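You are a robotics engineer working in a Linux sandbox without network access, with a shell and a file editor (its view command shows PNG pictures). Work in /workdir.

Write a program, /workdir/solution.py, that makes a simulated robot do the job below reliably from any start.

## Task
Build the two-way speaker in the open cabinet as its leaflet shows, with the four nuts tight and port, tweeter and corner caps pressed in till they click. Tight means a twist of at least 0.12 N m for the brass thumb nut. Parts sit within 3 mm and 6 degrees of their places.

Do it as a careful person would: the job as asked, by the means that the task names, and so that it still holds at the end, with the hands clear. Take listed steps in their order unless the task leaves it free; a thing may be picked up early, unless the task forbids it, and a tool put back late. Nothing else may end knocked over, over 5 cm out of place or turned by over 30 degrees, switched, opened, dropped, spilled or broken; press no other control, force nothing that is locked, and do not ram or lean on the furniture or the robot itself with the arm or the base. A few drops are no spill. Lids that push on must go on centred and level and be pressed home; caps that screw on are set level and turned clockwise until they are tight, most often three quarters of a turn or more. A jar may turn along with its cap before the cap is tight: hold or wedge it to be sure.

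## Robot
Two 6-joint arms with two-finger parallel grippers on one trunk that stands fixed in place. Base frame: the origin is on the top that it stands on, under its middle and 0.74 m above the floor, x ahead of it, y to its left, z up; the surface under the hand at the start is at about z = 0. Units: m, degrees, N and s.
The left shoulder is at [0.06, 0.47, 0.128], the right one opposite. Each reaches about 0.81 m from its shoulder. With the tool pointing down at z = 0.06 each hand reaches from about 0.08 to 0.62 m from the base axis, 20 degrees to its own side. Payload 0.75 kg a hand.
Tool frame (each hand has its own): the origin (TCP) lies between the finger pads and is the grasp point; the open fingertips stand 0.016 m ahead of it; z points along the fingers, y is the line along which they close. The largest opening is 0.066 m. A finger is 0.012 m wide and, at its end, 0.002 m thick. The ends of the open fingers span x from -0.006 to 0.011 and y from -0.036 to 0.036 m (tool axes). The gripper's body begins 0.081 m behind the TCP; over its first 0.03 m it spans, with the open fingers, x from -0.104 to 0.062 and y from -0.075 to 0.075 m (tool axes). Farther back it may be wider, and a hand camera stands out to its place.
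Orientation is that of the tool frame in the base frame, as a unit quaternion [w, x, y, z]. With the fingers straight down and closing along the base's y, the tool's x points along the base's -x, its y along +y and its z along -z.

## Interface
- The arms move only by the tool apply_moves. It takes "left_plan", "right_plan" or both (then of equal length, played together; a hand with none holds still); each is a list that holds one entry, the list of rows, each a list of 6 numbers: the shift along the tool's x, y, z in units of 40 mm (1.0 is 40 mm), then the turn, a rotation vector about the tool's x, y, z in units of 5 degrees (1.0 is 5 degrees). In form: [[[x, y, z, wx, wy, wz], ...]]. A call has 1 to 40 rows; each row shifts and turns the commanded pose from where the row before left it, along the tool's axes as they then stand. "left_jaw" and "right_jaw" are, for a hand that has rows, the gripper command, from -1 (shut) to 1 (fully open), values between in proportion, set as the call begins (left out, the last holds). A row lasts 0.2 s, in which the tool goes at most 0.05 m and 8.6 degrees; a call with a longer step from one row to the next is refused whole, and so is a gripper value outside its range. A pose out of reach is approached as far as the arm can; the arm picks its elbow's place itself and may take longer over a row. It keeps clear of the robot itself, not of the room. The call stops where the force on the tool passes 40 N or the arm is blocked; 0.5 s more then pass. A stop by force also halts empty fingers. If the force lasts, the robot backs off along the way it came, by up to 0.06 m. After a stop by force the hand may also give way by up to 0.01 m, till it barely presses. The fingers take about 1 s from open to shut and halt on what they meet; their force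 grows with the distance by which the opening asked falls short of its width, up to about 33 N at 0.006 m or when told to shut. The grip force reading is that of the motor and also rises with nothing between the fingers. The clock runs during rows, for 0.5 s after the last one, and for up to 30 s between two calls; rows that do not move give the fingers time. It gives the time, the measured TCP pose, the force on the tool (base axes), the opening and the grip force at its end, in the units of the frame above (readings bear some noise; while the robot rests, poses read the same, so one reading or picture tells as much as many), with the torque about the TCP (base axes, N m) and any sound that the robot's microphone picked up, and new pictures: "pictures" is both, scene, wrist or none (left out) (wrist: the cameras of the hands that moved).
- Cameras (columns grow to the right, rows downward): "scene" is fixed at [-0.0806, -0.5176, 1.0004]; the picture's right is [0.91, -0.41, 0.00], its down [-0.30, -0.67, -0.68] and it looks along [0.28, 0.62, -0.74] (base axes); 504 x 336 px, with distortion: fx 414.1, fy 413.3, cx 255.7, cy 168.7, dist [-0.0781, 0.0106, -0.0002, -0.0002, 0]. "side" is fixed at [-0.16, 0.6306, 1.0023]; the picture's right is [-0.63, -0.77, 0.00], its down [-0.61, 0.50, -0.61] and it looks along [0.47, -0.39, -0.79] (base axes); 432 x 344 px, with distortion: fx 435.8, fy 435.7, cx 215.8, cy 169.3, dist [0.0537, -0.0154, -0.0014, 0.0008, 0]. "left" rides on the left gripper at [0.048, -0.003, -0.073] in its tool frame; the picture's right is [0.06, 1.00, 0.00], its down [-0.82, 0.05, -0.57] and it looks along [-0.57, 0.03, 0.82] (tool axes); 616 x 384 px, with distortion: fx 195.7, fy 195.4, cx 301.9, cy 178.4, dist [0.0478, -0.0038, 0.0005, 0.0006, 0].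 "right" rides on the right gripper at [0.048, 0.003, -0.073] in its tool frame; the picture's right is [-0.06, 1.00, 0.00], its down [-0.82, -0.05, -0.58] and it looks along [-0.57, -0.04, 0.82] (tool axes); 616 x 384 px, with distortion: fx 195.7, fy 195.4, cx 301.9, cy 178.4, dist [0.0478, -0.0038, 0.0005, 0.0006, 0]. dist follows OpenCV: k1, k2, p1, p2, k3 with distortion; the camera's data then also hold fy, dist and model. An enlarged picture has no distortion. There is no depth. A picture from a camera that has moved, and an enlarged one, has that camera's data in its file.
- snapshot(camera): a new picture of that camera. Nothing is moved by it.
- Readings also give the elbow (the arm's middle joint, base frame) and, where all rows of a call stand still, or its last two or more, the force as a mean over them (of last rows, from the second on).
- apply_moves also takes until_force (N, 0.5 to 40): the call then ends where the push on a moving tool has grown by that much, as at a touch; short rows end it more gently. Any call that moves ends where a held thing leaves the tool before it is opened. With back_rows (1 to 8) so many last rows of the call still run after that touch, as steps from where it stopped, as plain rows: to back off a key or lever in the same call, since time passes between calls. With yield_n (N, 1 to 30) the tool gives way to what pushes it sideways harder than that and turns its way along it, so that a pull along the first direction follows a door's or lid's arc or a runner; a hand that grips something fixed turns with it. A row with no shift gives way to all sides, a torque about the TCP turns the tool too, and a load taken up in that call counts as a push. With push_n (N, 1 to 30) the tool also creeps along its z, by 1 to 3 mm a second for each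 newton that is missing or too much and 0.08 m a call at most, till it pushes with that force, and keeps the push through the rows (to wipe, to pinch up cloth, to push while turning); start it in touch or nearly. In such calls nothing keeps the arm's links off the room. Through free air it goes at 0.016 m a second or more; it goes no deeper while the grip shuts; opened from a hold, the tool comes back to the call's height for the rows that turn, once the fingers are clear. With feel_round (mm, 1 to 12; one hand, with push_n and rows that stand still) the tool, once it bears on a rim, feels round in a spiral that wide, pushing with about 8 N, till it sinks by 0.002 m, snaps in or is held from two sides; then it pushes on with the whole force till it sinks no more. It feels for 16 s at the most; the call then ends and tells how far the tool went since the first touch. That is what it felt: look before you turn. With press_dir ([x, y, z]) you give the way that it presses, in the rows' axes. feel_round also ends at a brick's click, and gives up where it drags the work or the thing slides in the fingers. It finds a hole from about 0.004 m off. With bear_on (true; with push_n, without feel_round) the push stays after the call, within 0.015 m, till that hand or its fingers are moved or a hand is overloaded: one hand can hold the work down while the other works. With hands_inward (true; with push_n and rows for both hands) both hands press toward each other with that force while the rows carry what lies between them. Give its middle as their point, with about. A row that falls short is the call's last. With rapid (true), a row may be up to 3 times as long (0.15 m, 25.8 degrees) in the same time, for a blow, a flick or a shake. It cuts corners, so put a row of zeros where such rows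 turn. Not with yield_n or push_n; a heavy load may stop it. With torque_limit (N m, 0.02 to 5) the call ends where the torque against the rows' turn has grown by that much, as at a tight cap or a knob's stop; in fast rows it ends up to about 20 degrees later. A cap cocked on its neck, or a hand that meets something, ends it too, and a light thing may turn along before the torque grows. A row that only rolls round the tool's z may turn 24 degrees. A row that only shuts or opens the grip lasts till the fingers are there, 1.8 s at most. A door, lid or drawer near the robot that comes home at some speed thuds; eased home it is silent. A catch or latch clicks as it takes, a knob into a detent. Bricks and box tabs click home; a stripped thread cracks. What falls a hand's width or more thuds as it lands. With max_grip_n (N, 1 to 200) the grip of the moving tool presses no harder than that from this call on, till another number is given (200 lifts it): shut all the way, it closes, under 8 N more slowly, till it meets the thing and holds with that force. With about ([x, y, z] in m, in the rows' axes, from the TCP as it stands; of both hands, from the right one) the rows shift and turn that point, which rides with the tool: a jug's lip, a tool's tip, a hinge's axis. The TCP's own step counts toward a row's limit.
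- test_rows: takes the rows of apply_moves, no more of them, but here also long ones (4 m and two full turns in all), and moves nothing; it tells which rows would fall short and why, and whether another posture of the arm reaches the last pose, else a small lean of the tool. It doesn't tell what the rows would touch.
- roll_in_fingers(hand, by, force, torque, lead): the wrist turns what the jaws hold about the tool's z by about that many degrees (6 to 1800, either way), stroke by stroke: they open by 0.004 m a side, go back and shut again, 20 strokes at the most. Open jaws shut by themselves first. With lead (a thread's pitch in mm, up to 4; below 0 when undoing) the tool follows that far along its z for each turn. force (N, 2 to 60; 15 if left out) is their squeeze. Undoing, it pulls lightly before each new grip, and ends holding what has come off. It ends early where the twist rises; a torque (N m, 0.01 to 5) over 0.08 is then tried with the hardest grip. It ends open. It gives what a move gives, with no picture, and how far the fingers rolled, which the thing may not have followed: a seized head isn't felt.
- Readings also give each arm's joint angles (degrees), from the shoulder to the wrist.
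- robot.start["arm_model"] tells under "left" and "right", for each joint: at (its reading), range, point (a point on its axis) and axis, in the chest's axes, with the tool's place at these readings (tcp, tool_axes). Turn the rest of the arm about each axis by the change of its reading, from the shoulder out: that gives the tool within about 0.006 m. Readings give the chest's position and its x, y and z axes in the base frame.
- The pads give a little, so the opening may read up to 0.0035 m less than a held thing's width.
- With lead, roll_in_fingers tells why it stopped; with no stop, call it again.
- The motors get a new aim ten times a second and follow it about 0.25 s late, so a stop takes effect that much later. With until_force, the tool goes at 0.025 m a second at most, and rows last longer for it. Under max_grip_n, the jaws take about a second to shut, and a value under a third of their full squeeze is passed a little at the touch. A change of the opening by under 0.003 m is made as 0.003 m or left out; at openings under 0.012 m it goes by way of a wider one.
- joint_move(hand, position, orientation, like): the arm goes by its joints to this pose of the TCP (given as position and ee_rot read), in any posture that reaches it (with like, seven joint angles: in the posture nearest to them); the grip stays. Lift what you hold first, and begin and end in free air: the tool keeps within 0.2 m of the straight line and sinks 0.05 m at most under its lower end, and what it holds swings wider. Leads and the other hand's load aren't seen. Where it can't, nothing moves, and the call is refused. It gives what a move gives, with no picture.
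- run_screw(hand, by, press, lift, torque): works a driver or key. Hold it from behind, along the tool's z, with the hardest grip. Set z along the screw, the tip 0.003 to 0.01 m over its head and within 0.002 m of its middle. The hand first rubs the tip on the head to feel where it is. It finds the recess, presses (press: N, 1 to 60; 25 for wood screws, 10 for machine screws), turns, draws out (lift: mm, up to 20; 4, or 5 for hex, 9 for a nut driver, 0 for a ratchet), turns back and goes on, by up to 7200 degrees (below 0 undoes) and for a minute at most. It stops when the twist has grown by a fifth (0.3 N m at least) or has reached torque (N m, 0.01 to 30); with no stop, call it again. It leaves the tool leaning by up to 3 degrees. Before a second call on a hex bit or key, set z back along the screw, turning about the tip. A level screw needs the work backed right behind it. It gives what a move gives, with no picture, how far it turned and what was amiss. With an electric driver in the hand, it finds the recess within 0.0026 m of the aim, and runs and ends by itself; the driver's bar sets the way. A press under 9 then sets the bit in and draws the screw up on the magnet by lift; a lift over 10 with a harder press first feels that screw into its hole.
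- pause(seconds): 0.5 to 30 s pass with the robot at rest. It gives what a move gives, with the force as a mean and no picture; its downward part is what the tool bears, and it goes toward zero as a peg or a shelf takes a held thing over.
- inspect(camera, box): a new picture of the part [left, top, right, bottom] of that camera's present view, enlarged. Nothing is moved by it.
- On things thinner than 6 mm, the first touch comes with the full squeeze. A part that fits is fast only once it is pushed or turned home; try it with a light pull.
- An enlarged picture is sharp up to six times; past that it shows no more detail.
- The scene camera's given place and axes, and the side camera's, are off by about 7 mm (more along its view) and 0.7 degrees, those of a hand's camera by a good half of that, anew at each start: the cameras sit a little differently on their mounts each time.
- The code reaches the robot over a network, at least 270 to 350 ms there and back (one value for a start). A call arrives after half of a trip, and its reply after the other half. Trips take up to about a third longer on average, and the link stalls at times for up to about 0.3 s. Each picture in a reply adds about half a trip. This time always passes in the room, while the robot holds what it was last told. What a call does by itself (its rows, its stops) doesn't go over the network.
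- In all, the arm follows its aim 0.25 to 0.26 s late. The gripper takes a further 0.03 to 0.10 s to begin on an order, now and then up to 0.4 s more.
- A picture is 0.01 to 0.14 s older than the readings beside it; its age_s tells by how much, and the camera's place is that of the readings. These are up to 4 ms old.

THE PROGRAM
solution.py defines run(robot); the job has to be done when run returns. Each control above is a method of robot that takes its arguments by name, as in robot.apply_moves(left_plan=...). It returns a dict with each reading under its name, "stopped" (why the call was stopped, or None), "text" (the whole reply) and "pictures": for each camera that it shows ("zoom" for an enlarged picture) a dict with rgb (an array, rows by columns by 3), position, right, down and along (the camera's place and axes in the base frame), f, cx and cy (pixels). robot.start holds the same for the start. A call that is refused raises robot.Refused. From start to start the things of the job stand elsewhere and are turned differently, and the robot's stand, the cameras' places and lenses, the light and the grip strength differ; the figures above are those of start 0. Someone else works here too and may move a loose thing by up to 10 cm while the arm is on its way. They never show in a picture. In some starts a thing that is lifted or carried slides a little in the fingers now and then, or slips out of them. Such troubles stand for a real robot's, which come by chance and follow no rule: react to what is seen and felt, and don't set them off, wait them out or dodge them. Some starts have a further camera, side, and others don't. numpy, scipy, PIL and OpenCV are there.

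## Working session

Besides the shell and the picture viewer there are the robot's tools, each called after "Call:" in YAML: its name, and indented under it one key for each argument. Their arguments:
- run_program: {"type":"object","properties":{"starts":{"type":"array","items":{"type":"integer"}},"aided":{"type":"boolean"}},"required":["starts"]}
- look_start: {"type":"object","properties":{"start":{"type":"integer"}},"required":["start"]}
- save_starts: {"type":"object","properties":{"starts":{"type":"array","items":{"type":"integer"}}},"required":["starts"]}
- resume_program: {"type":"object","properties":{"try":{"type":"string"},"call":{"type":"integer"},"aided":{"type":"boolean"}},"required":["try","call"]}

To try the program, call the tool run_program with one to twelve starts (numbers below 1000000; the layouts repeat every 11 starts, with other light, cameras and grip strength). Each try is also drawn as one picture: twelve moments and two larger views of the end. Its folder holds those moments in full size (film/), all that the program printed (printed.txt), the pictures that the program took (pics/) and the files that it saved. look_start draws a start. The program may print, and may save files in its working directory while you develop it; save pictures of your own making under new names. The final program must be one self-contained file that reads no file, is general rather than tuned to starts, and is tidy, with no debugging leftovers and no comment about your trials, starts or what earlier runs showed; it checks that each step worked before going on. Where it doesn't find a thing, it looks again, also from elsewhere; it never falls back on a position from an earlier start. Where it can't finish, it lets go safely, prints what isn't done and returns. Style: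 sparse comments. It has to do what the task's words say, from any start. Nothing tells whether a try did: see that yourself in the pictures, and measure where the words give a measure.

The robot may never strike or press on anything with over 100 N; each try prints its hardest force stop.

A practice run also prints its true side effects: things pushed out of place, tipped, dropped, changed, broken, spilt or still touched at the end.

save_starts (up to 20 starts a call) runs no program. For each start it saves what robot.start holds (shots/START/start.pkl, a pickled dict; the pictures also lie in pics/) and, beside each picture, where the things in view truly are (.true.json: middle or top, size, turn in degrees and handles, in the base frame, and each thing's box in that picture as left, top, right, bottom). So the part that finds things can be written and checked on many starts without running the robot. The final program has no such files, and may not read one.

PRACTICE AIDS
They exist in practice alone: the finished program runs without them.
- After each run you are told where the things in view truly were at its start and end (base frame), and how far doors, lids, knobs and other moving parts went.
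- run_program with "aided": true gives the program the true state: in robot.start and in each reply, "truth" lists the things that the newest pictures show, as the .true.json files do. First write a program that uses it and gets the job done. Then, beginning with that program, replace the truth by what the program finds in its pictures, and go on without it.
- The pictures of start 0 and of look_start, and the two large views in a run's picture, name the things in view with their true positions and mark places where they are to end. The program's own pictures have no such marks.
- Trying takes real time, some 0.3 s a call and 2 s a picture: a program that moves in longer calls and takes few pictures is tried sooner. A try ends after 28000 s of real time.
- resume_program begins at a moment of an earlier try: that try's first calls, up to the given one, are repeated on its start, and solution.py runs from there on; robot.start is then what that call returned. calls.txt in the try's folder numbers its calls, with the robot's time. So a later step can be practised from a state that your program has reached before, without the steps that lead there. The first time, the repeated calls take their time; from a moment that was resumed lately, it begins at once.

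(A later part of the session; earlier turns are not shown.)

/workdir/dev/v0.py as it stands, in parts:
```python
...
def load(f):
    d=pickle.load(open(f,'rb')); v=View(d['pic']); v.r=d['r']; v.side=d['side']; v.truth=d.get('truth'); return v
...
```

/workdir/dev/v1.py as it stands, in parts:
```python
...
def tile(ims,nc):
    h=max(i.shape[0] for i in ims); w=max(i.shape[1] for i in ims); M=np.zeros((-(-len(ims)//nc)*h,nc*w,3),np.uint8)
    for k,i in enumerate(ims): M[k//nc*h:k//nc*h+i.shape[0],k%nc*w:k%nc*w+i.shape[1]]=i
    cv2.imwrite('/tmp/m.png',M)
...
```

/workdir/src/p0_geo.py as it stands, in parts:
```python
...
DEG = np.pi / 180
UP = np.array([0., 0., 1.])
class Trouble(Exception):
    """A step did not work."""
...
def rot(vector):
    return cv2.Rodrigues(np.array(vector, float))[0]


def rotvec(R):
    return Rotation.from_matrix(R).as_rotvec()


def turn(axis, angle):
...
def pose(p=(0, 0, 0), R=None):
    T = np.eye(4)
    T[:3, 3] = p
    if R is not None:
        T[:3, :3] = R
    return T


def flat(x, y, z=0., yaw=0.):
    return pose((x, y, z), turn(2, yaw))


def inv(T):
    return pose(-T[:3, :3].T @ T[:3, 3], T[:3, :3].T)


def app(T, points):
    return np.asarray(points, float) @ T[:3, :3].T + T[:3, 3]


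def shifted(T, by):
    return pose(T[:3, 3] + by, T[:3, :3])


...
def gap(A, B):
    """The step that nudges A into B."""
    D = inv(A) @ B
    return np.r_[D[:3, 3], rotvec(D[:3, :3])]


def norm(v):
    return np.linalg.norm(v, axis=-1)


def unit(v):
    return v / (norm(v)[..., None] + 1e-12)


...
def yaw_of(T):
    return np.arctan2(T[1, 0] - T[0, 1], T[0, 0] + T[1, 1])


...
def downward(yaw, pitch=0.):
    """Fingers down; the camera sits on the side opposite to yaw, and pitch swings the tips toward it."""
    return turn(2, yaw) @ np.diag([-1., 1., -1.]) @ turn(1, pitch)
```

```bash
cd /workdir/src; cat > p1_arm.py <<'E'

# ---------------------------------------------------------------- arm

UPPER_ARM = np.array([59.55, 0., 300.])
FOREARM, HAND = 300., 200.
JOINT_RANGE = np.array([[-172, -100, 14, -100, 12, -172], [172, 67, 172, 100, 123, 172]]) * DEG
STIFFNESS = np.array([43., 265., 227., 10., 37., 10.]) * 1000
FULL_OPENING = 66.
TIP = 16.


def camera_pose(picture):
    U, _, V = np.linalg.svd(np.array([picture["right"], picture["down"], picture["along"]]).T)
    return pose(np.array(picture["position"]) * 1000, U @ V)


class Arm:
    """One arm. Poses are true ones: the readings corrected by the calibrated joint offsets."""

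    def __init__(self, robot, side):
        self.robot, self.side = robot, side
        self.sign = 1 if side == "left" else -1
        self.shoulder = np.array([60., 470. * self.sign, 128.])
        self.offset = np.zeros(6)
        self.mount_samples = []
        self.sounds = ""
        self.read(robot.start)
        self.mount = self.stated_mount.copy()
        self.command = self.q.copy()
        self.held = None

    def chain(self, q):
        """Tool pose and Jacobian."""
        m = self.sign
        R1 = turn(2, -m * q[0])
        R2 = R1 @ turn(1, q[1])
        R3 = R2 @ turn(1, q[2])
        R4 = R3 @ turn(2, -m * q[3])
        R5 = R4 @ turn(1, q[4])
        elbow = self.shoulder + R2 @ UPPER_ARM
        wrist = elbow + FOREARM * R3[:, 2]
        tcp = wrist + HAND * R5[:, 2]
        axes = np.array([-m * UP, R1[:, 1], R1[:, 1], -m * R3[:, 2], R4[:, 1], -m * R5[:, 2]])
        levers = tcp - np.array([self.shoulder, self.shoulder, elbow, wrist, wrist, wrist])
        return pose(tcp, R5 @ turn(2, -m * q[5])), np.r_[np.cross(axes, levers).T, axes.T]

    def angles(self, T):
        w = T[:3, 3] - HAND * T[:3, 2] - self.shoulder
        upper, crook = norm(UPPER_ARM), np.arctan2(UPPER_ARM[0], UPPER_ARM[2])
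        bend = np.arccos(np.clip((w @ w - upper ** 2 - FOREARM ** 2) / (2 * upper * FOREARM), -1, 1))
        swing = np.arctan2(w[1], w[0])
        lift = np.arctan2(norm(w[:2]), w[2]) - np.arctan2(FOREARM * np.sin(bend), upper + FOREARM * np.cos(bend))
        M = (turn(2, swing) @ turn(1, lift + bend)).T @ T[:3, :3]
        return np.array([-self.sign * swing, lift - crook, bend + crook, -self.sign * np.arctan2(M[1, 2], M[0, 2]),
                         np.arccos(np.clip(M[2, 2], -1, 1)), -self.sign * np.arctan2(M[2, 1], -M[2, 0])])

    def joints(self, T):
        return self.angles(T) - self.offset

    def reaches(self, T, spare=0.):
        q = self.joints(T)
        stretched = min(q[2], q[2] + self.offset[2]) < 22 * DEG + spare
        return not stretched and bool(((q > JOINT_RANGE[0] + spare) & (q < JOINT_RANGE[1] - spare)).all())

    def bearing(self, point):
        return np.arctan2(point[1] - self.shoulder[1], point[0] - self.shoulder[0])

    @property
    def tool(self):
        return self.chain(self.q + self.offset)[0]

    def read(self, reply):
        q = np.array(reply[self.side + "_joint angles"])[[0, 1, 3, 4, 5, 6]] * DEG
        w, x, y, z = reply[self.side + "_ee_rot"]
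        seen = pose(np.array(reply[self.side + "_position"]) * 1000, Rotation.from_quat([x, y, z, w]).as_matrix())
        T, J = self.chain(q)
        miss = np.r_[seen[:3, 3] - T[:3, 3], rotvec(seen[:3, :3] @ T[:3, :3].T)]
        weight = 1 / np.array([.12] * 3 + [.06 * DEG] * 3)
        self.q = q + np.linalg.lstsq(np.r_[J * weight[:, None], np.eye(6) / (.045 * DEG)],
                                     np.r_[miss * weight, np.zeros(6)], rcond=None)[0]
        self.opening = reply[self.side + "_opening"] * 1000
        self.reply = reply
        if self.side in reply["pictures"]:
            self.mount_samples.append(inv(self.chain(self.q)[0]) @ camera_pose(reply["pictures"][self.side]))
            first = self.mount_samples[0]
            self.stated_mount = nudged(first, np.mean([gap(first, M) for M in self.mount_samples], 0))

    def play(self, q):
        """Friction makes each joint trail its command: the middle and half the width of that lag."""
        far = (norm(self.chain(q)[0][:2, 3] - self.shoulder[:2]) - 350) / 100
        return (np.array([0, -.545 - .41 * far, .07 + .175 * far, 0, -.1 * far, 0]) * DEG,
                np.array([.14, .85 + .18 * far, .39, .16, .22, .17]) * DEG)

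    def resync(self):
        self.command = self.q + self.play(self.q)[0]

    def send(self, commands, opening=None, **options):
        """Plays joint commands, one row each. Returns why the robot stopped, if it did."""
        rows, before = [], self.chain(self.command)[0]
        for previous, command in zip([self.command] + commands, commands):
            step = gap(before, self.chain(command)[0])
            parts = int(max(norm(step[:3]) / 46, norm(step[3:]) / (8 * DEG))) + 1
            for k in range(1, parts + 1):
                after = self.chain(previous + (command - previous) * k / parts)[0]
                step = gap(before, after)
                rows.append(np.round(np.r_[step[:3] / 40, step[3:] / (5 * DEG)], 6).tolist())
                before = after
        if opening is not None:
            options[self.side + "_jaw"] = float(np.clip(2 * opening / FULL_OPENING - 1, -1, 1))
        self.command = commands[-1]
        for k in range(0, len(rows), 40):
            self.read(self.robot.apply_moves(**{self.side + "_plan": [rows[k:k + 40]]}, **options))
            if self.reply["stopped"]:
                self.resync()
                return self.reply["stopped"]
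        return None

    def drive(self, path, rest=0, free=True, **options):
        """Follows joint positions, taking up the play wherever a joint turns back."""
        start, at, command = self.q.copy(), self.q.copy(), self.command.copy()
        way, commands = np.zeros(6), []
        for q in path:
            moves = abs(q - at) > .04 * DEG
            way[moves] = np.sign(q - at)[moves]
            at[moves] = q[moves]
            middle, half = self.play(q)
            command = np.where(way != 0, at + middle + way * half, command)
            commands.append(command)
        stopped = self.send(commands + [command] * rest, **options)
        if free and not stopped:
            middle, half = self.play(self.q)
            lag = np.clip(self.command - self.q, middle - half, middle + half)
            moved = (way != 0) & (abs(self.q - start) > .12 * DEG)
            self.command = self.q + np.where(moved, middle + way * half, lag)
        return stopped

    def along(self, poses, **options):
        return self.drive([self.joints(T) for T in poses], **options)

    def line(self, goal, pace=15., **options):
        return self.along(between(self.tool, goal, pace), **options)

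    def settle(self, goal, point=(0, 0, TIP), within=.5, height=1., tries=6):
        """Trims the pose until a point that rides with the tool is in its place. Returns the sideways miss."""
        target = app(goal, point)
        for attempt in range(tries + 1):
            T, J = self.chain(self.q + self.offset)
            miss = target - app(T, point)
            slant = norm(gap(T, goal)[3:])
            if attempt == tries or (norm(miss[:2]) < within and abs(miss[2]) < height and slant < .7 * DEG):
                return norm(miss[:2])
            # The wrist joints move in jerks, so small errors are left to the three big joints.
            step = self.joints(goal) - self.q
            step[3:] *= abs(step[3:]) > .38 * DEG
            J = J[:3] + np.cross(J[3:].T, T[:3, :3] @ point).T
            step[:3] = np.linalg.solve(J[:, :3], miss - J[:, 3:] @ step[3:])
            if self.drive([self.q + step / 2, self.q + step], rest=1):
                return np.inf

    def press(self, force, rows=6, rest=2):
        """Bears straight down with about that many newtons more than now."""
        J = self.chain(self.q + self.offset)[1]
        extra = J[:3].T @ (-force * UP) / STIFFNESS
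        return self.send([self.command + extra * min(k / rows, 1) for k in range(1, rows + rest + 1)])

    def jaws(self, opening, **options):
        return self.send([self.command], opening=opening, **options)


def between(A, B, pace):
    """Poses on the straight way from A to B, at most pace mm apart."""
    spin = rotvec(A[:3, :3].T @ B[:3, :3])
    count = int(max(norm(B[:3, 3] - A[:3, 3]) / pace, norm(spin) / (min(pace / 3, 6) * DEG))) + 1
    return [pose(A[:3, 3] + (B[:3, 3] - A[:3, 3]) * k / count, A[:3, :3] @ rot(spin * k / count))
            for k in range(1, count + 1)]

E
cat > p2_view.py <<'E'

# ---------------------------------------------------------------- pictures and edge fitting

class View:
    """A picture and where it was taken from."""

    def __init__(self, picture, arm=None):
        self.image = picture["rgb"]
        self.size = np.array(self.image.shape[1::-1])
        self.f = np.array([picture["f"], picture.get("fy", picture["f"])])
        self.centre = np.array([picture["cx"], picture["cy"]], float)
        self.k = np.array(picture.get("dist", np.zeros(5)), float)
        self.stated = camera_pose(picture)
        self.arm, self.blurs, self.screens = arm, {}, []
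        if arm:
            self.opening = arm.opening

    @property
    def q(self):
        return self.arm.angles(self.stated @ inv(self.arm.stated_mount))

    @property
    def tool(self):
        return self.arm.chain(self.q + self.arm.offset)[0]

    @property
    def eye(self):
        return self.tool @ self.arm.mount if self.arm else self.stated

    def blurred(self, sigma):
        sigma = 2 ** max(round(np.log2(sigma / .8)), 0) * .8
        if sigma not in self.blurs:
            self.blurs[sigma] = cv2.GaussianBlur(self.image.astype(np.float32), (0, 0), sigma)
        return self.blurs[sigma]

    def sample(self, pixels, sigma):
        grid = pixels.astype(np.float32).reshape(-1, pixels.shape[-2], 2)
        colours = cv2.remap(self.blurred(sigma), grid, None, cv2.INTER_LINEAR, borderMode=cv2.BORDER_REPLICATE)
        return colours.reshape(pixels.shape[:-1] + (3,))

    def project(self, X):
        z = np.maximum(X[..., 2], 1.)
        x, y = X[..., 0] / z, X[..., 1] / z
        if self.k.any():
            k, r = self.k, np.minimum(x * x + y * y, 6)
            gain = 1 + k[0] * r + k[1] * r * r
            x, y = (x * gain + 2 * k[2] * x * y + k[3] * (r + 2 * x * x),
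                    y * gain + k[2] * (r + 2 * y * y) + 2 * k[3] * x * y)
        return np.stack([x, y], -1) * self.f + self.centre

    def shows(self, X, past_fingers=True):
        """Which points, given in the camera's frame, are in the picture and behind neither fingers nor screens."""
        pixels = self.project(X)
        seen = (X[..., 2] > 20) & (pixels > 2).all(-1) & (pixels < self.size - 3).all(-1)
        outlines = list(self.screens)
        if self.arm and past_fingers:
            outlines += [finger_outline(self.opening, side) for side in (-1, 1)]
        slope = X[..., :2] / np.maximum(X[..., 2:], 1.)
        for outline in outlines:
            corners = app(inv(self.arm.mount), outline)
            hull = cv2.convexHull((corners[:, :2] / corners[:, 2:]).astype(np.float32))[:, 0]
            sides = unit(np.roll(hull, -1, 0) - hull)
            normals = np.c_[sides[:, 1], -sides[:, 0]]
            seen &= (slope @ normals.T - (hull * normals).sum(1)).max(-1) > .012
        return seen


def finger_outline(opening, side):
    points = np.array([[8.2, 0, 16], [8.2, 1.6, 16], [-1.8, 0, 16], [-30, 6, -58], [15.6, 18, -21],
                       [15.6, 250, -21], [-30, 250, -58], [15, 6, -58]])
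    return (points + [0, opening / 2, 0]) * [1, side, 1]


def image_frame(view, T, edges):
    """Pixels of edge points, the normals that point to their inner side, and the tangents."""
    X = app(T, edges[:, :3])
    pixels = view.project(X)
    tangents = unit(view.project(X + .1 * edges[:, 3:6] @ T[:3, :3].T) - pixels)
    normals = np.c_[-tangents[:, 1], tangents[:, 0]]
    inward = view.project(X + .1 * edges[:, 6:9] @ T[:3, :3].T) - pixels
    return pixels, normals * np.where((normals * inward).sum(1) < 0, -1, 1)[:, None], tangents


def contrast(change, edges):
    """Colour change across edges: along each edge's own colour direction, or in any direction if it has none."""
    wanted = edges[:, None, 9:12]
    return np.where(wanted.any(-1), (change * wanted).sum(-1), norm(change) / 1.7)


def visible_edges(view, T, model):
    edges = model(inv(T)[:3, 3])
    return edges[view.shows(app(T, edges[:, :3]), getattr(model, "past_fingers", True))]


def find_edges(view, T, edges, reach):
    """The best edge within reach pixels of each point, and whether there is one."""
    pixels, normals, tangents = image_frame(view, T, edges)
    step = max(1., reach / 8)
    count = int(np.ceil(reach / step)) + 2
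    offsets = np.arange(-count, count + 1) * step
    scan = pixels[:, None] + offsets[:, None] * normals[:, None]
    profile = sum(view.sample(scan + k * step * tangents[:, None], .8 * step) for k in (-1.5, 0, 1.5)) / 3
    strength = contrast(profile[:, 2:] - profile[:, :-2], edges)
    middle = strength[:, 1:-1]
    peaks = (middle >= strength[:, 2:]) & (middle >= strength[:, :-2]) & (middle > 2.5)
    merit = np.sqrt(np.clip(middle, 0, 40)) * peaks * np.exp(-.8 * (offsets[2:-2] / reach) ** 2)
    rows, best = np.arange(len(edges)), merit.argmax(1) + 1
    a, b, c = strength[rows, best - 1], strength[rows, best], strength[rows, best + 1]
    found = offsets[best + 1] + step * np.clip(.5 * (a - c) / np.minimum(a - 2 * b + c, -1e-6), -1, 1)
    return pixels + found[:, None] * normals, normals, merit.max(1) > 0


class Fit:
    """A pose, the share of the model's edges that were found there, and how firmly they fix it."""

    def __init__(self, T, share=0., count=0, information=None):
        self.T, self.share, self.count, self.information = T, share, count, information


def fit(views, model, guess, spread, reach=3., frames=None, start=None):
    """Lays a model's edges onto the pictures. spread is how far the pose may stray from the guess, per axis."""
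    frames = frames or [inv(view.eye) for view in views]
    T, prior = guess if start is None else start, np.diag(1 / np.asarray(spread, float) ** 2)
    for width in (reach, reach / 2, reach / 4, 0, 0):
        matches, total = [], 0
        for view, frame in zip(views, frames):
            edges = visible_edges(view, frame @ T, model)
            if len(edges) < 4:
                continue
            scale = view.f[0] / np.median(app(frame @ T, edges[:, :3])[:, 2])
            span = max(width * scale, .45 * scale, 2.)
            found, normals, good = find_edges(view, frame @ T, edges, span)
            matches.append((view, frame, edges[good, :3], found[good], normals[good], span, max(.7, .25 * scale)))
            total += len(edges)
        if sum(len(match[2]) for match in matches) < 8:
            return Fit(T)
        for _ in range(3):
            information, pull, inliers = np.zeros((6, 6)), np.zeros(6), 0
            for view, frame, points, found, normals, span, slack in matches:
                C = frame @ T
                X = app(C, points)
                pixels = view.project(X)
                miss = ((found - pixels) * normals).sum(1)
                slope = np.stack([((view.project(X + .1 * C[:3, k]) - pixels) * normals).sum(1) * 10
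                                  for k in range(3)], 1)
                J = np.c_[slope, np.cross(points, slope)]
                weight = 1 / (1 + (miss / max(slack * .6, span / 5)) ** 2) / slack ** 2
                information += J.T @ (J * weight[:, None])
                pull += J.T @ (miss * weight)
                inliers += int((abs(miss) < slack).sum())
            T = nudged(T, np.linalg.solve(information + prior, pull - prior @ gap(guess, T)))
    return Fit(T, inliers / total, inliers, information)


def hunt(view, model, guess, spread, frame=None, keep=3, draws=700):
    """A random search for poses whose edges show in the picture. Returns the few best ones."""
    frame = inv(view.eye) if frame is None else frame
    edges = visible_edges(view, frame @ guess, model)
    if len(edges) < 8:
        return [guess]
    edges = edges[::len(edges) // 110 + 1]
    scale = view.f[0] / np.median(app(frame @ guess, edges[:, :3])[:, 2])
    stray = max(max(spread[:2]), spread[5] * norm(edges[:, :2]).mean() * (spread[5] > 0))
    random, steps, C = np.random.default_rng(0), np.zeros((1, 6)), frame @ guess
    for shrink in (1, .4, .2, .1):
        blur = float(np.clip(stray * shrink * scale / 5, 1, 2.5 * scale + 1))
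        noise = random.normal(size=(draws * (2 if shrink == 1 else 1), 6)) * spread * shrink
        steps = np.r_[steps, steps[random.integers(len(steps), size=len(noise))] + noise]
        turns = (C[:3, :3] @ Rotation.from_rotvec(steps[:, 3:]).as_matrix()).astype(np.float32)
        X = (turns @ edges[:, :3].T).transpose(2, 0, 1) + app(C, steps[:, :3])
        pixels = view.project(X)
        tangents = unit(view.project(X + .1 * (turns @ edges[:, 3:6].T).transpose(2, 0, 1)) - pixels)
        inward = view.project(X + .1 * (turns @ edges[:, 6:9].T).transpose(2, 0, 1)) - pixels
        across = unit(inward - tangents * (inward * tangents).sum(-1, keepdims=True)) * 1.2 * blur
        change = view.sample(pixels + across, blur) - view.sample(pixels - across, blur)
        merit = np.tanh(contrast(change, edges) / 14).mean(0) - .01 * ((steps / spread) ** 2).sum(1) / 2
        steps = steps[np.argsort(-merit)[:20]]
    poses = []
    for T in (nudged(guess, step) for step in steps):
        if all(norm(app(T, edges[:, :3]) - app(other, edges[:, :3])).max() > 1.5 for other in poses):
            poses.append(T)
    return poses[:keep]


def locate(views, model, guess, spread, reach=2., frames=None):
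    spread = np.asarray(spread, float)
    starts = [guess] + hunt(views[0], model, guess, spread, frames and frames[0])
    return max((fit(views, model, guess, spread, reach, frames, T) for T in starts), key=lambda found: found.share)

E
python3 - <<'E'
import cv2
print(cv2.imread('/workdir/runs/006_start4/g0z.png').shape)
E
```

```text
(385, 616, 3)
```

```bash
cd /workdir/src; cat > p3_parts.py <<'E'

# ---------------------------------------------------------------- the parts

# An edge is a row: point, tangent, inward direction, and the colour change on going inward (zero: any change).
ANY = np.zeros(3)
LIGHTER = np.array([.33, .34, .33])
YELLOWER = np.array([.9, .3, -1.2])
REDDER = np.array([1., -.3, -.8])
GREENER = np.array([-1., 1., -.3])

PINS = [(x, y) for y in (-100., 100.) for x in (-60., 60.)]
STUDS = [(x, y - 40) for y in (-38., 38.) for x in (-38., 38.)]
WOOFER_HOLE, TWEETER_HOLE, PORT_HOLE = (0., -40.), (-28., 62.), (32., 62.)


def segment(a, b, inward, tint, count):
    a, b = np.array(a, float), np.array(b, float)
    points = a + (np.arange(count)[:, None] + .5) / count * (b - a)
    return np.c_[points, np.tile(np.r_[unit(b - a), inward, tint], (count, 1))]


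def rim(shape, z, tint, at=(0, 0), count=32, trim=0.):
    """The edge of a level disc (shape is its radius) or rectangle (its half sides)."""
    if np.isscalar(shape):
        angles = np.arange(count) * 2 * np.pi / count
        out = np.c_[np.cos(angles), np.sin(angles), np.zeros(count)]
        edges = np.c_[shape * out, np.cross(UP, out), -out, np.tile(tint, (count, 1))]
    else:
        x, y = shape
        across = max(int(count * x / (x + y) / 2), 3)
        edges = np.vstack([segment((trim - x, s * y, 0), (x - trim, s * y, 0), (0, -s, 0), tint, across)
                           for s in (-1, 1)] +
                          [segment((s * x, trim - y, 0), (s * x, y - trim, 0), (-s, 0, 0), tint,
                                   max(count // 2 - across, 3)) for s in (-1, 1)])
    edges[:, :3] += (*at, z)
    return edges


def facing(edges, eye):
    """Whether the outer side of the upright wall at each edge is turned to the eye."""
    return ((eye - edges[:, :3]) * edges[:, 6:9]).sum(1) < 0


def flanks(radius, bottom, top, eye, tint, at=(0, 0), count=5):
    """The two sides of an upright cylinder's outline."""
    to_eye = eye[:2] - at
    if norm(to_eye) < radius + .35 * abs(eye[2] - top) * min(1, 3 / (top - bottom)):
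        return np.zeros((0, 12))
    angles = np.arctan2(to_eye[1], to_eye[0]) + np.array([-1, 1]) * np.arccos(radius / norm(to_eye))
    return np.vstack([segment((*(at + radius * out), bottom), (*(at + radius * out), top), (*-out, 0), tint, count)
                      for out in np.c_[np.cos(angles), np.sin(angles)]])


def solid(shape, bottom, top, eye, tint, at=(0, 0), count=32, trim=0., crease=False):
    """The outline of a disc or box, and if asked the crease between its top and its sides."""
    upper, lower = rim(shape, top, tint, at, count, trim), rim(shape, bottom, tint, at, count, trim)
    near = facing(upper, eye)
    upper[near, 9:12] = ANY
    edges = [upper if crease else upper[~near], lower[near]]
    if np.isscalar(shape) and top - bottom > 4:
        edges.append(flanks(shape, bottom, top, eye, tint, at, 3))
    return np.vstack(edges)


def covered(edges, eye, shape, z, at=(0, 0)):
    """Whether the sight line to each edge passes through a level disc or rectangle above it."""
    points = edges[:, :3]
    hit = points[:, :2] + (eye - points)[:, :2] * (z - points[:, 2:]) / (eye[2] - points[:, 2:]) - at
    inside = norm(hit) < shape if np.isscalar(shape) else (abs(hit) < shape).all(1)
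    return inside & (points[:, 2] < z)


def beside(edges, eye, shape, z, at=(0, 0)):
    return edges[~covered(edges, eye, shape, z, at)]


def bore(radius, bottom, top, eye, tint, at=(0, 0), count=32):
    """The outline of what is seen through a hole."""
    upper, lower = rim(radius, top, tint, at, count), rim(radius, bottom, tint, at, count)
    return np.vstack([upper[facing(upper, eye)], lower[covered(lower, eye, radius - .1, top, at)]])


def finger_edges(opening):
    def model(eye):
        edges = []
        for side in (-1, 1):
            half = opening / 2
            edges += [segment((8.23, side * (half + 1.53), 16), (15.4, side * (half + 17.5), -20), (-1, 0, 0),
                              -LIGHTER, 16),
                      segment((8.23, side * (half - .07), 16), (-1.8, side * (half - .07), 16), (0, side, 0),
                              -LIGHTER, 8),
                      segment((-1.8, side * (half - .07), 16), (-16.04, side * (half + 3.93), -24), (0, side, 0),
                              -LIGHTER, 16)]
        return np.vstack(edges)
    model.past_fingers = False
    return model


def cabinet_rim(eye):
    return np.vstack([rim((69.9, 109.8), 80, YELLOWER, count=80, trim=12), rim((61., 101.), 80, -LIGHTER, count=80, trim=12)])


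def cabinet_edges(eye):
    inner = []
    for side in (-1, 1):
        inner += [rim(6.2, 12, -YELLOWER, (side * 39, -48), 12),
                  rim((21.1, 33.1), 14.6, -LIGHTER, (side * 26, 60), 20, 3),
                  rim((24.2, 36.2), 14.6, LIGHTER, (side * 26, 60), 20, 5)]
    inner = np.vstack(inner)
    return np.vstack([cabinet_rim(eye), inner[covered(inner, eye, (60, 100), 80)]])


class Kind:
    def __init__(self, name, shape, height, edges=None):
        self.name, self.shape, self.height, self.edges = name, shape, height, edges


CABINET = Kind("cabinet", (70, 110), 97, cabinet_edges)


class Thing:
    def __init__(self, kind, T):
        self.kind, self.T = kind, T

    def corners(self, T=None):
        """Points round its foot and its top."""
        shape = self.kind.shape
        ring = rim(shape, 0, ANY, count=8)[:, :2] * 1.08 if np.isscalar(shape) else \
            np.array([(x, y) for x in (-1, 0, 1) for y in (-1, 0, 1) if x or y]) * shape
        return app(self.T if T is None else T, [(x, y, z) for z in (0, self.kind.height) for x, y in ring])

    def distance(self, points):
        local, shape = app(inv(self.T), points), self.kind.shape
        if np.isscalar(shape):
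            aside = norm(local[..., :2]) - shape
        else:
            beyond = abs(local[..., :2]) - shape
            aside = norm(np.maximum(beyond, 0)) + np.minimum(beyond.max(-1), 0)
        above = np.maximum(local[..., 2] - self.kind.height, -local[..., 2])
        return np.hypot(np.maximum(aside, 0), np.maximum(above, 0)) + np.minimum(np.maximum(aside, above), 0)

E
cat > p4_bench.py <<'E'

# ---------------------------------------------------------------- moving and looking about the bench

GAZE = 12 * DEG
FIXTURES = [Thing(Kind("mast", 45., 900), flat(0, 0))] + [
    Thing(Kind("arm base", radius, height), flat(60, y)) for y in (-470, 470) for radius, height in ((100., 60), (70., 170))]


def hand_points(opening):
    """Points on the surface of the gripper, in the tool's frame."""
    points = []
    for up in (0, 6, 13, 21, 30, 42, 55, 70, 85):
        front, back = min(8.3 + .2 * up, 18), max(-1.8 - .36 * up, -22)
        points += [(x, side * (opening / 2 + y), TIP - up) for side in (-1, 1) for y in (0, min(1.6 + .45 * up, 34))
                   for x in (back, (back + front) / 2, front)]
    points += [(x, y, z) for x in (-104, -62, -20, 20, 62) for y in (-75, -38, 0, 38, 75) for z in (-81, -130)]
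    points += [(x, y, z) for x, z in ((40, -58), (76, -84)) for y in (-24, 0, 24)]
    return np.array(points, float)


def leaflet_distance(points):
    x, y, z = np.moveaxis(points, -1, 0)
    ahead = (535 + .47 * z - x) * .9
    return np.maximum(np.maximum(ahead, np.maximum(-25 - y, y - 435)), z - 300)


class Bench:
    """Both arms, and what is known of the things around them."""

    def __init__(self, robot):
        self.robot = robot
        self.left, self.right = Arm(robot, "left"), Arm(robot, "right")
        self.things = []
        self.cabinet = None

    def room(self, points, ignore=()):
        """Distance from each point to the nearest obstacle other than the table."""
        distance = leaflet_distance(points)
        for thing in FIXTURES + self.things:
            if thing not in ignore:
                distance = np.minimum(distance, thing.distance(points))
        return distance

    def clearance(self, arm, poses, opening=None):
        points = hand_points(arm.opening if opening is None else opening)
        if arm.held:
            points = np.r_[points, arm.held.corners(arm.grip)]
        swept = np.array([app(T, points) for T in poses])
        return min(self.room(swept, [arm.held]).min(), swept[..., 2].min())

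    def raised(self, arm, T, height):
        above = shifted(T, UP * max(height - T[2, 3], 0))
        inward = -turn(2, arm.bearing(T[:3, 3]))[:, 0]
        for pull in range(0, 150, 6):
            if arm.reaches(shifted(above, pull * inward)):
                return shifted(above, pull * inward)
        return T

    def travel(self, arm, goal, **options):
        """Goes up as far as needed, across, and down to the goal."""
        start, best = arm.tool, None
        for height in (0, 70, 100, 130, 160, 190, 230, 280):
            a, b = self.raised(arm, start, height), self.raised(arm, goal, height)
            qa, qb = arm.joints(a), arm.joints(b)
            way = [arm.chain(qa + (qb - qa) * t + arm.offset)[0] for t in np.linspace(0, 1, 16)]
            length = sum(norm(A[:3, 3] - B[:3, 3]) for A, B in zip(way, way[1:]))
            swing = sum(norm(gap(A, B)[3:]) for A, B in zip(way, way[1:]))
            spare = self.clearance(arm, way, max(arm.opening, options.get("opening", 0)))
            spare -= min(22, 3 + length / 4 + 30 * swing)
            if best is None or spare > best[0] + 1:
                best = spare, a, b, qa, qb, length, swing
            if spare > 0:
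                break
        _, a, b, qa, qb, length, swing = best
        rows = int(max(length / (24 if arm.held else 32), swing / (5.8 * DEG))) + 2
        path = [arm.joints(T) for T in between(start, a, 20)] if norm(gap(start, a)) > 1 else []
        path += [qa + (qb - qa) * (t - np.sin(2 * np.pi * t) / 16) for t in np.arange(1, rows + 1) / rows]
        path += [arm.joints(T) for T in between(b, goal, 18)] if norm(gap(b, goal)) > 1 else []
        return arm.drive(path, **{"rest": 2, **options})

    def vantage(self, arm, target, distance, heading, lean=(0, 0)):
        """A pose from which the hand's camera looks at a point, as nearly from the wanted side as it can."""
        outward = turn(2, arm.bearing(target))[:, 0]
        for extra in np.arange(0, 62, 4) * DEG:
            for more in (0, 40, 80):
                ray = unit(np.r_[lean, -1] + np.tan(extra) * outward)
                R = rot(unit(np.cross(-UP, ray)) * np.arccos(-ray[2])) @ downward(heading, GAZE)
                T = pose(target - (distance + more) * ray - R @ arm.mount[:3, 3], R)
                if arm.reaches(T, 4 * DEG) and self.clearance(arm, [T], FULL_OPENING) > 25:
                    return T
        return None

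    def look(self, arm, points=None, margin=1.15):
        """A picture by the hand's camera, enlarged round the points if there are any."""
        box = None
        if points is not None:
            wide = View(self.robot.start["pictures"][arm.side])
            pixels = np.clip(wide.project(app(inv(arm.tool @ arm.mount), points)), 0, wide.size)
            extent = wide.size * max(((pixels.max(0) - pixels.min(0)) * margin / wide.size).max(), 1 / 5.9)
            if extent[0] < .7 * wide.size[0]:
                corner = np.clip((pixels.max(0) + pixels.min(0) - extent) / 2, 0, wide.size - extent)
                box = [int(v) for v in np.r_[corner, corner + extent]]
        reply = self.robot.inspect(camera=arm.side, box=box) if box else self.robot.snapshot(camera=arm.side)
        return View(next(iter(reply["pictures"].values())), arm)

    def park(self, arm):
        self.travel(arm, pose((300, 480 * arm.sign, 250), downward(0)))

    # The readings are off by some degrees per joint. Pictures of the cabinet and of the fingers tell by how much.

    def calibration_poses(self, arm):
        target = app(self.cabinet.T, (0, 0, 70))
        bearing = arm.bearing(target)
        side, out = turn(2, bearing)[:2, 1], turn(2, bearing)[:2, 0]
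        if arm is self.left:
            plan = [(0, 280, 0, 0), (-65, 210, .25, 0), (-140, 200, 0, -.2), (-80, 270, -.3, .2), (0, 180, 0, -.15),
                    (70, 230, -.25, .15), (140, 200, .1, 0), (60, 200, .3, .35)]
        else:
            plan = [(0, 340, 0, .3), (-70, 300, .3, .5), (-125, 300, -.3, .8), (0, 420, -.4, 1.2), (70, 290, -.3, .5),
                    (125, 320, .3, .8), (20, 250, .1, 1.1)]
        poses = [self.vantage(arm, target, distance, bearing + roll * DEG, a * side + b * out)
                 for roll, distance, a, b in plan]
        return [T for T in poses if T is not None]

    def calibrate(self):
        for attempt in range(3):
            sightings = []
            for arm in (self.left, self.right):
                self.sight_cabinet(arm, sightings)
                self.park(arm)
            counts = [sum(view.arm is arm and not own for view, own, _ in sightings) for arm in (self.left, self.right)]
            if counts[0] >= 6 and counts[1] >= 4 and self.adjust(sightings) < 4:
                return
            self.find_cabinet()
        raise Trouble("the arms could not be calibrated on the cabinet")

    def sight_cabinet(self, arm, sightings):
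        good = 0
        for number, T in enumerate(self.calibration_poses(arm)):
            self.travel(arm, T, opening=(66, 30, 66, 48)[number % 4], pictures="wrist")
            wide = View(arm.reply["pictures"][arm.side], arm)
            fingers = locate([wide], finger_edges(arm.opening), np.eye(4), [2, 2, 4, .01, .01, .02], 2,
                             [inv(arm.mount)])
            if fingers.share > .6:
                sightings.append((wide, True, Fit(inv(arm.mount) @ fingers.T, information=fingers.information)))
            doubt = (1, .4, .25, .15)[min(good, 3)]
            found = self.free_fit(wide, self.cabinet.T, doubt)
            if found.share < .6 and doubt < 1:
                found = self.free_fit(wide, self.cabinet.T, 1)
            if found.share < .6:
                continue
            close = self.look(arm, self.cabinet.corners(wide.eye @ found.T), 1.05)
            found = fit([close], cabinet_edges, found.T, [9, 9, 9, .1, .1, .1], 2, [np.eye(4)])
            log('cal', arm.side, number, 'fingers', round(fingers.share, 2), 'cab', round(found.share, 2), found.count)
            if found.share > .6:
                sightings.append((close, False, found))
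                good += 1
                self.adjust(sightings)

    def free_fit(self, view, guess, doubt):
        """The cabinet in the camera's frame, with little trust in where the camera is."""
        spread = np.array([22, 22, 10, .07, .07, .08]) * doubt
        fits = [locate([view], cabinet_edges, guess @ flat(0, 0, 0, half), spread, 5, [inv(view.eye)])
                for half in ((0, np.pi) if doubt == 1 else (0,))]
        fits = [fit([view], cabinet_edges, inv(view.eye) @ f.T, [30, 30, 30, .2, .2, .2], 3, [np.eye(4)]) for f in fits]
        return max(fits, key=lambda found: found.count)

    def adjust(self, sightings):
        """Joint offsets, camera mounts and the cabinet's pose that explain the sightings. Returns the worst misfit."""
        arms = [self.left, self.right]
        floor = np.diag(np.array([.25, .25, .25, .07 * DEG, .07 * DEG, .07 * DEG]) ** 2)
        terms = []
        for view, own, found in sightings:
            scatter = np.linalg.inv(found.information + np.diag([1e-3] * 3 + [10] * 3)) + floor
            terms.append((arms.index(view.arm), view.q, own, found.T, np.linalg.cholesky(np.linalg.inv(scatter)).T))
        view, _, found = next(sighting for sighting in sightings if not sighting[1])
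        first = view.eye @ found.T
        base = flat(first[0, 3], first[1, 3], 0, yaw_of(first))
        spread = np.r_[np.tile(np.r_[[3 * DEG] * 6, [5] * 3, [.6 * DEG] * 3], 2), 300, 300, 1.5, .001, .001, 1]

        def unpack(x):
            x = x * spread
            return [x[:6], x[12:18]], [nudged(arm.stated_mount, x[k:k + 6]) for arm, k in zip(arms, (6, 18))], \
                nudged(base, x[24:])

        def misfit(x):
            offsets, mounts, cabinet = unpack(x)
            out = [x]
            for k, q, own, seen, weight in terms:
                expected = inv(mounts[k]) if own else inv(arms[k].chain(q + offsets[k])[0] @ mounts[k]) @ cabinet
                out.append(weight @ gap(seen, expected))
            return np.concatenate(out)

        answer = least_squares(misfit, np.zeros(30), method="lm")
        offsets, mounts, self.cabinet.T = unpack(answer.x)
        for arm, offset, mount in zip(arms, offsets, mounts):
            arm.offset, arm.mount = offset, mount
        log('adj', norm(answer.fun[30:].reshape(-1, 6)).round(1), (answer.x * spread)[:24].reshape(2, 12) / np.r_[[DEG] * 6, [1] * 3, [DEG] * 3], self.cabinet.T[:3, 3], yaw_of(self.cabinet.T) / DEG)
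        return norm(answer.fun[30:].reshape(-1, 6)).max() / 2

E
cat > /workdir/dev/devlog.py <<'E'

import pickle, time, traceback
np.set_printoptions(precision=2, suppress=True, linewidth=200)
_LOG = open('log.txt', 'a')
_T0 = time.time()
def log(*a):
    print('[%4.0f %4.0f]' % (time.time() - _T0, time.process_time()), *[round(float(v), 2) if isinstance(v, (float, np.floating)) else v for v in a], file=_LOG, flush=True)
def keep(name, view, **more):
    a = view.arm
    d = dict(rgb=view.image, f=view.f, centre=view.centre, k=view.k, stated=view.stated, eye=view.eye, **more)
    if a: d.update(side=a.side, opening=view.opening, mount=a.mount, offset=a.offset, stated_mount=a.stated_mount, screens=view.screens)
    pickle.dump(d, open(name + '.pkl', 'wb'))
E
cat > /workdir/dev/e5.py <<'E'
def run(robot):
    try: main(robot)
    except Exception: log(traceback.format_exc()); print('EXC')
def main(robot):
    B=Bench(robot); tr=robot.start['truth']
    c=[t for t in tr if 'cabinet' in t['name']][0]
    B.cabinet=Thing(CABINET,flat(c['centre'][0]*1000+8,c['centre'][1]*1000-8,0,-88*DEG)); B.things.append(B.cabinet)
    B.find_cabinet=lambda:None
    B.calibrate(); log('truth',c)
    pickle.dump(dict(cab=B.cabinet.T,truth=tr),open('state.pkl','wb'))
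    n=0
    for arm,pts in((B.right,[(110,-80),(270,-80),(430,-80),(590,-80)]),(B.left,[(90,200),(250,190),(410,190),(540,200),(560,480),(400,470),(240,470)])):
        for x,y in pts:
            T=B.vantage(arm,np.array([x,y,0.]),370,0)
            if T is None: log('no vantage',x,y); continue
            B.travel(arm,T,opening=66)
            r=robot.inspect(camera=arm.side,box=[162,0,442,175]); keep(f's{n}',View(r['pictures']['zoom'],arm),truth=r.get('truth')); keep(f'sw{n}',B.look(arm)); n+=1
            log('survey',x,y,arm.tool[:3,3],arm.tool[:3,2],arm.reply['stopped'],arm.reply['time'])
        B.park(arm)
    for k in range(8):
        rng=np.random.default_rng(k); a=B.left; G=pose(app(B.cabinet.T,np.r_[rng.uniform(-60,60),rng.uniform(-100,100),140]),downward(rng.uniform(-2,1)))
        B.travel(a,shifted(G,UP*20)); e0=gap(G,a.tool); a.line(G,6,rest=1); t=a.reply['time']; e=app(a.tool,(0,0,TIP))-app(G,(0,0,TIP))
        m=a.settle(G,within=.4); log('servo travel',e0[:3]+[0,0,20],'line',e,'settled',app(a.tool,(0,0,TIP))-app(G,(0,0,TIP)),gap(G,a.tool)[3:]/DEG,'in',a.reply['time']-t)
E
cd /workdir; cat src/p0_geo.py src/p1_arm.py src/p2_view.py src/p3_parts.py src/p4_bench.py dev/devlog.py dev/e5.py > solution.py; python3 -c "import ast;ast.parse(open('solution.py').read())"
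```

```text
(no output)
```

Call:
run_program:
  starts: [7]
  aided: true

```text
start 7: the program ran to its end; ended at 217 s after 106 calls; force stops 0; side effects: none; picture: runs/009_start7/film.png
truly, at the start (base frame, m): open speaker cabinet middle [0.335, 0.198, 0.049], turned -89.0 degrees; crossover board middle [0.108, 0.225, 0.013], turned -178.0 degrees; wooden brace middle [0.448, 0.514, 0.015], turned -135.0 degrees; damping block middle [0.65, -0.077, 0.015], turned 93.0 degrees; damping block middle [0.441, -0.107, 0.015], turned -91.0 degrees; speaker baffle middle [0.336, 0.366, 0.026], turned -94.0 degrees; square woofer middle [0.248, 0.034, 0.028], turned 82.0 degrees; orange washer middle [0.093, 0.004, 0.003], turned -88.0 degrees; orange washer middle [0.423, -0.053, 0.003], turned -139.0 degrees; orange washer middle [0.486, 0.099, 0.003], turned 165.0 degrees; orange washer middle [0.151, 0.115, 0.003], turned 144.0 degrees; port tube middle [0.357, -0.113, 0.024], turned -92.0 degrees; dome tweeter middle [0.439, 0.018, 0.014], turned -104.0 degrees; brass thumb nut middle [0.559, -0.126, 0.006], turned 18.0 degrees; grey corner cap middle [0.119, 0.305, 0.007], turned -10.0 degrees; brass thumb nut middle [0.5, -0.023, 0.006], turned 180.0 degrees
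truly, at the end (base frame, m): open speaker cabinet middle [0.335, 0.198, 0.049], turned -89.0 degrees; crossover board middle [0.108, 0.225, 0.013], turned -178.0 degrees; wooden brace middle [0.448, 0.514, 0.015], turned -135.0 degrees; damping block middle [0.65, -0.077, 0.015], turned 93.0 degrees; damping block middle [0.441, -0.107, 0.015], turned -91.0 degrees; speaker baffle middle [0.336, 0.366, 0.026], turned -94.0 degrees; square woofer middle [0.248, 0.034, 0.028], turned 82.0 degrees; orange washer middle [0.093, 0.004, 0.003], turned -88.0 degrees; orange washer middle [0.423, -0.053, 0.003], turned -139.0 degrees; orange washer middle [0.486, 0.099, 0.003], turned 165.0 degrees; orange washer middle [0.151, 0.115, 0.003], turned 144.0 degrees; port tube middle [0.357, -0.113, 0.024], turned -92.0 degrees; dome tweeter middle [0.439, 0.018, 0.014], turned -104.0 degrees; brass thumb nut middle [0.559, -0.126, 0.006], turned 18.0 degrees; grey corner cap middle [0.119, 0.305, 0.007], turned -10.0 degrees; brass thumb nut middle [0.5, -0.023, 0.006], turned 180.0 degrees
```

```bash
cd /workdir/runs/009_start7; grep -E "cal |servo|survey|truth|Error|no v" log.txt | cut -c1-220; grep -A1 adj log.txt | tail -2; ls; python3 - <<'E'
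import pickle,cv2,numpy as np
ims=[pickle.load(open(f's{k}.pkl','rb'))['rgb'][:,:,::-1] for k in range(11)]
ims.append(ims[0]*0)
cv2.imwrite('/tmp/m.png',cv2.resize(np.vstack([np.hstack(ims[k:k+3]) for k in range(0,12,3)]),None,fx=.8,fy=.8,interpolation=cv2.INTER_AREA))
E
```

```text
[   3    1] cal left 0 fingers 0.97 cab 0.97 234
[   7    1] cal left 1 fingers 0.94 cab 0.94 183
[  11    1] cal left 2 fingers 0.91 cab 0.95 181
[  15    2] cal left 3 fingers 0.89 cab 0.97 209
[  18    2] cal left 4 fingers 0.89 cab 0.97 189
[  22    3] cal left 5 fingers 0.93 cab 0.98 173
[  26    3] cal left 6 fingers 0.95 cab 1.0 228
[  30    4] cal left 7 fingers 0.93 cab 0.98 192
[  37    4] cal right 0 fingers 0.86 cab 0.97 223
[  41    5] cal right 1 fingers 0.89 cab 0.94 166
[  45    5] cal right 2 fingers 0.91 cab 0.96 217
[  50    6] cal right 3 fingers 0.84 cab 0.91 173
[  54    7] cal right 4 fingers 0.95 cab 0.98 231
[  58    7] cal right 5 fingers 0.86 cab 0.96 199
[  63    8] cal right 6 fingers 0.88 cab 0.96 214
[  68    9] truth {'name': 'open speaker cabinet', 'centre': [0.335, 0.198, 0.049], 'size': [0.14, 0.22, 0.097], 'yaw': -89.0, 'tilt': 0, 'foot_top_z': [0.0, 0.097]}
[  72    9] survey 110 -80 [137.55 -81.95 290.87] [-0.19 -0.01 -0.98] None 96.3
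[  74    9] survey 270 -80 [ 287.53 -101.06  294.47] [-0.18  0.06 -0.98] None 99.8
[  77    9] survey 430 -80 [ 404.81 -140.57  287.83] [-0.01  0.21 -0.98] None 103.0
[  79    9] survey 590 -80 [ 503.27 -167.43  268.72] [ 0.17  0.28 -0.94] None 106.6
[  84    9] survey 90 200 [122.31 202.96 276.7 ] [-0.2   0.01 -0.98] None 115.3
[  87    9] survey 250 190 [282.56 193.75 279.84] [-0.21  0.   -0.98] None 118.9
[  90   10] survey 410 190 [427.84 204.64 279.77] [-0.16 -0.05 -0.99] None 122.3
[  92   10] survey 540 200 [504.13 241.8  275.81] [ 0.03 -0.14 -0.99] None 125.4
[  95   10] survey 560 480 [533.67 482.73 276.83] [-0.01 -0.   -1.  ] None 129.4
[  97   10] survey 400 470 [435.48 472.32 277.2 ] [-0.2   0.   -0.98] None 132.8
[ 100   10] survey 240 470 [272.86 474.99 277.97] [-0.21 -0.   -0.98] None 136.4
[ 109   10] servo travel [2.33 3.14 2.6 ] line [-0.89  1.38  0.24] settled [ 1.3  -0.55  0.87] [ 0.06 -0.27  0.01] in 8.8
[ 114   10] servo travel [ 1.59 -2.3   2.15] line [ 1.16  0.41 -0.71] settled [-0.07  0.37  0.3 ] [-0.05 -0.09 -0.24] in 4.5
[ 119   10] servo travel [ 0.29  0.46 -0.17] line [-0.52  0.1   0.02] settled [-0.01 -0.32  0.37] [ 0.17  0.2  -0.59] in 3.0
[ 121   10] servo travel [-0.85 -0.99  0.76] line [ 0.39 -0.09  1.69] settled [0.38 0.12 0.37] [-0.08 -0.13  0.13] in 1.5
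[ 125   10] servo travel [0.18 1.71 1.13] line [ 0.86 -0.04  0.7 ] settled [ 0.03 -0.13 -0.49] [-0.04 -0.12  0.11] in 2.9
[ 130   10] servo travel [ 0.84 -1.52  0.63] line [1.27 1.27 0.95] settled [-0.31  0.1  -0.57] [-0.42 -0.16  0.21] in 2.9
[ 138   10] servo travel [ 0.33 -0.22  0.62] line [0.44 0.04 0.37] settled [-0.45 -1.42  1.9 ] [ 0.11 -0.49 -0.16] in 8.8
[ 142   10] servo travel [-1.75  1.83 -1.83] line [-0.66 -1.68  0.46] settled [ 0.33 -0.18 -0.76] [ 0.26  0.14 -0.24] in 1.4
[  68    9] adj [1.  2.1 1.2 2.7 0.9 1.7 0.7 3.1 0.8 2.3 1.3 4.1 0.9 1.3 0.8 2.  0.8 0.6 0.9 0.9 0.8 2.2 0.8 2.2 1.  2.3 1.  1.  0.7 1.5] [[  1.95   0.65  -0.36  -6.15   1.7    1.76   0.51   2.62 -11.34   0.12  -0.02  -0.14]
 [ -0.56  -0.19   0.08   2.77   0.18  -0.95  -0.85   0.95   7.25   0.27   0.22   0.37]] [330.02 202.46  -1.83] -89.04
calls.txt
film
film.png
log.txt
pics
printed.txt
s0.pkl
s1.pkl
s10.pkl
s2.pkl
s3.pkl
s4.pkl
s5.pkl
s6.pkl
s7.pkl
s8.pkl
s9.pkl
solution.py
state.pkl
sw0.pkl
sw1.pkl
sw10.pkl
sw2.pkl
sw3.pkl
sw4.pkl
sw5.pkl
sw6.pkl
sw7.pkl
sw8.pkl
sw9.pkl
```

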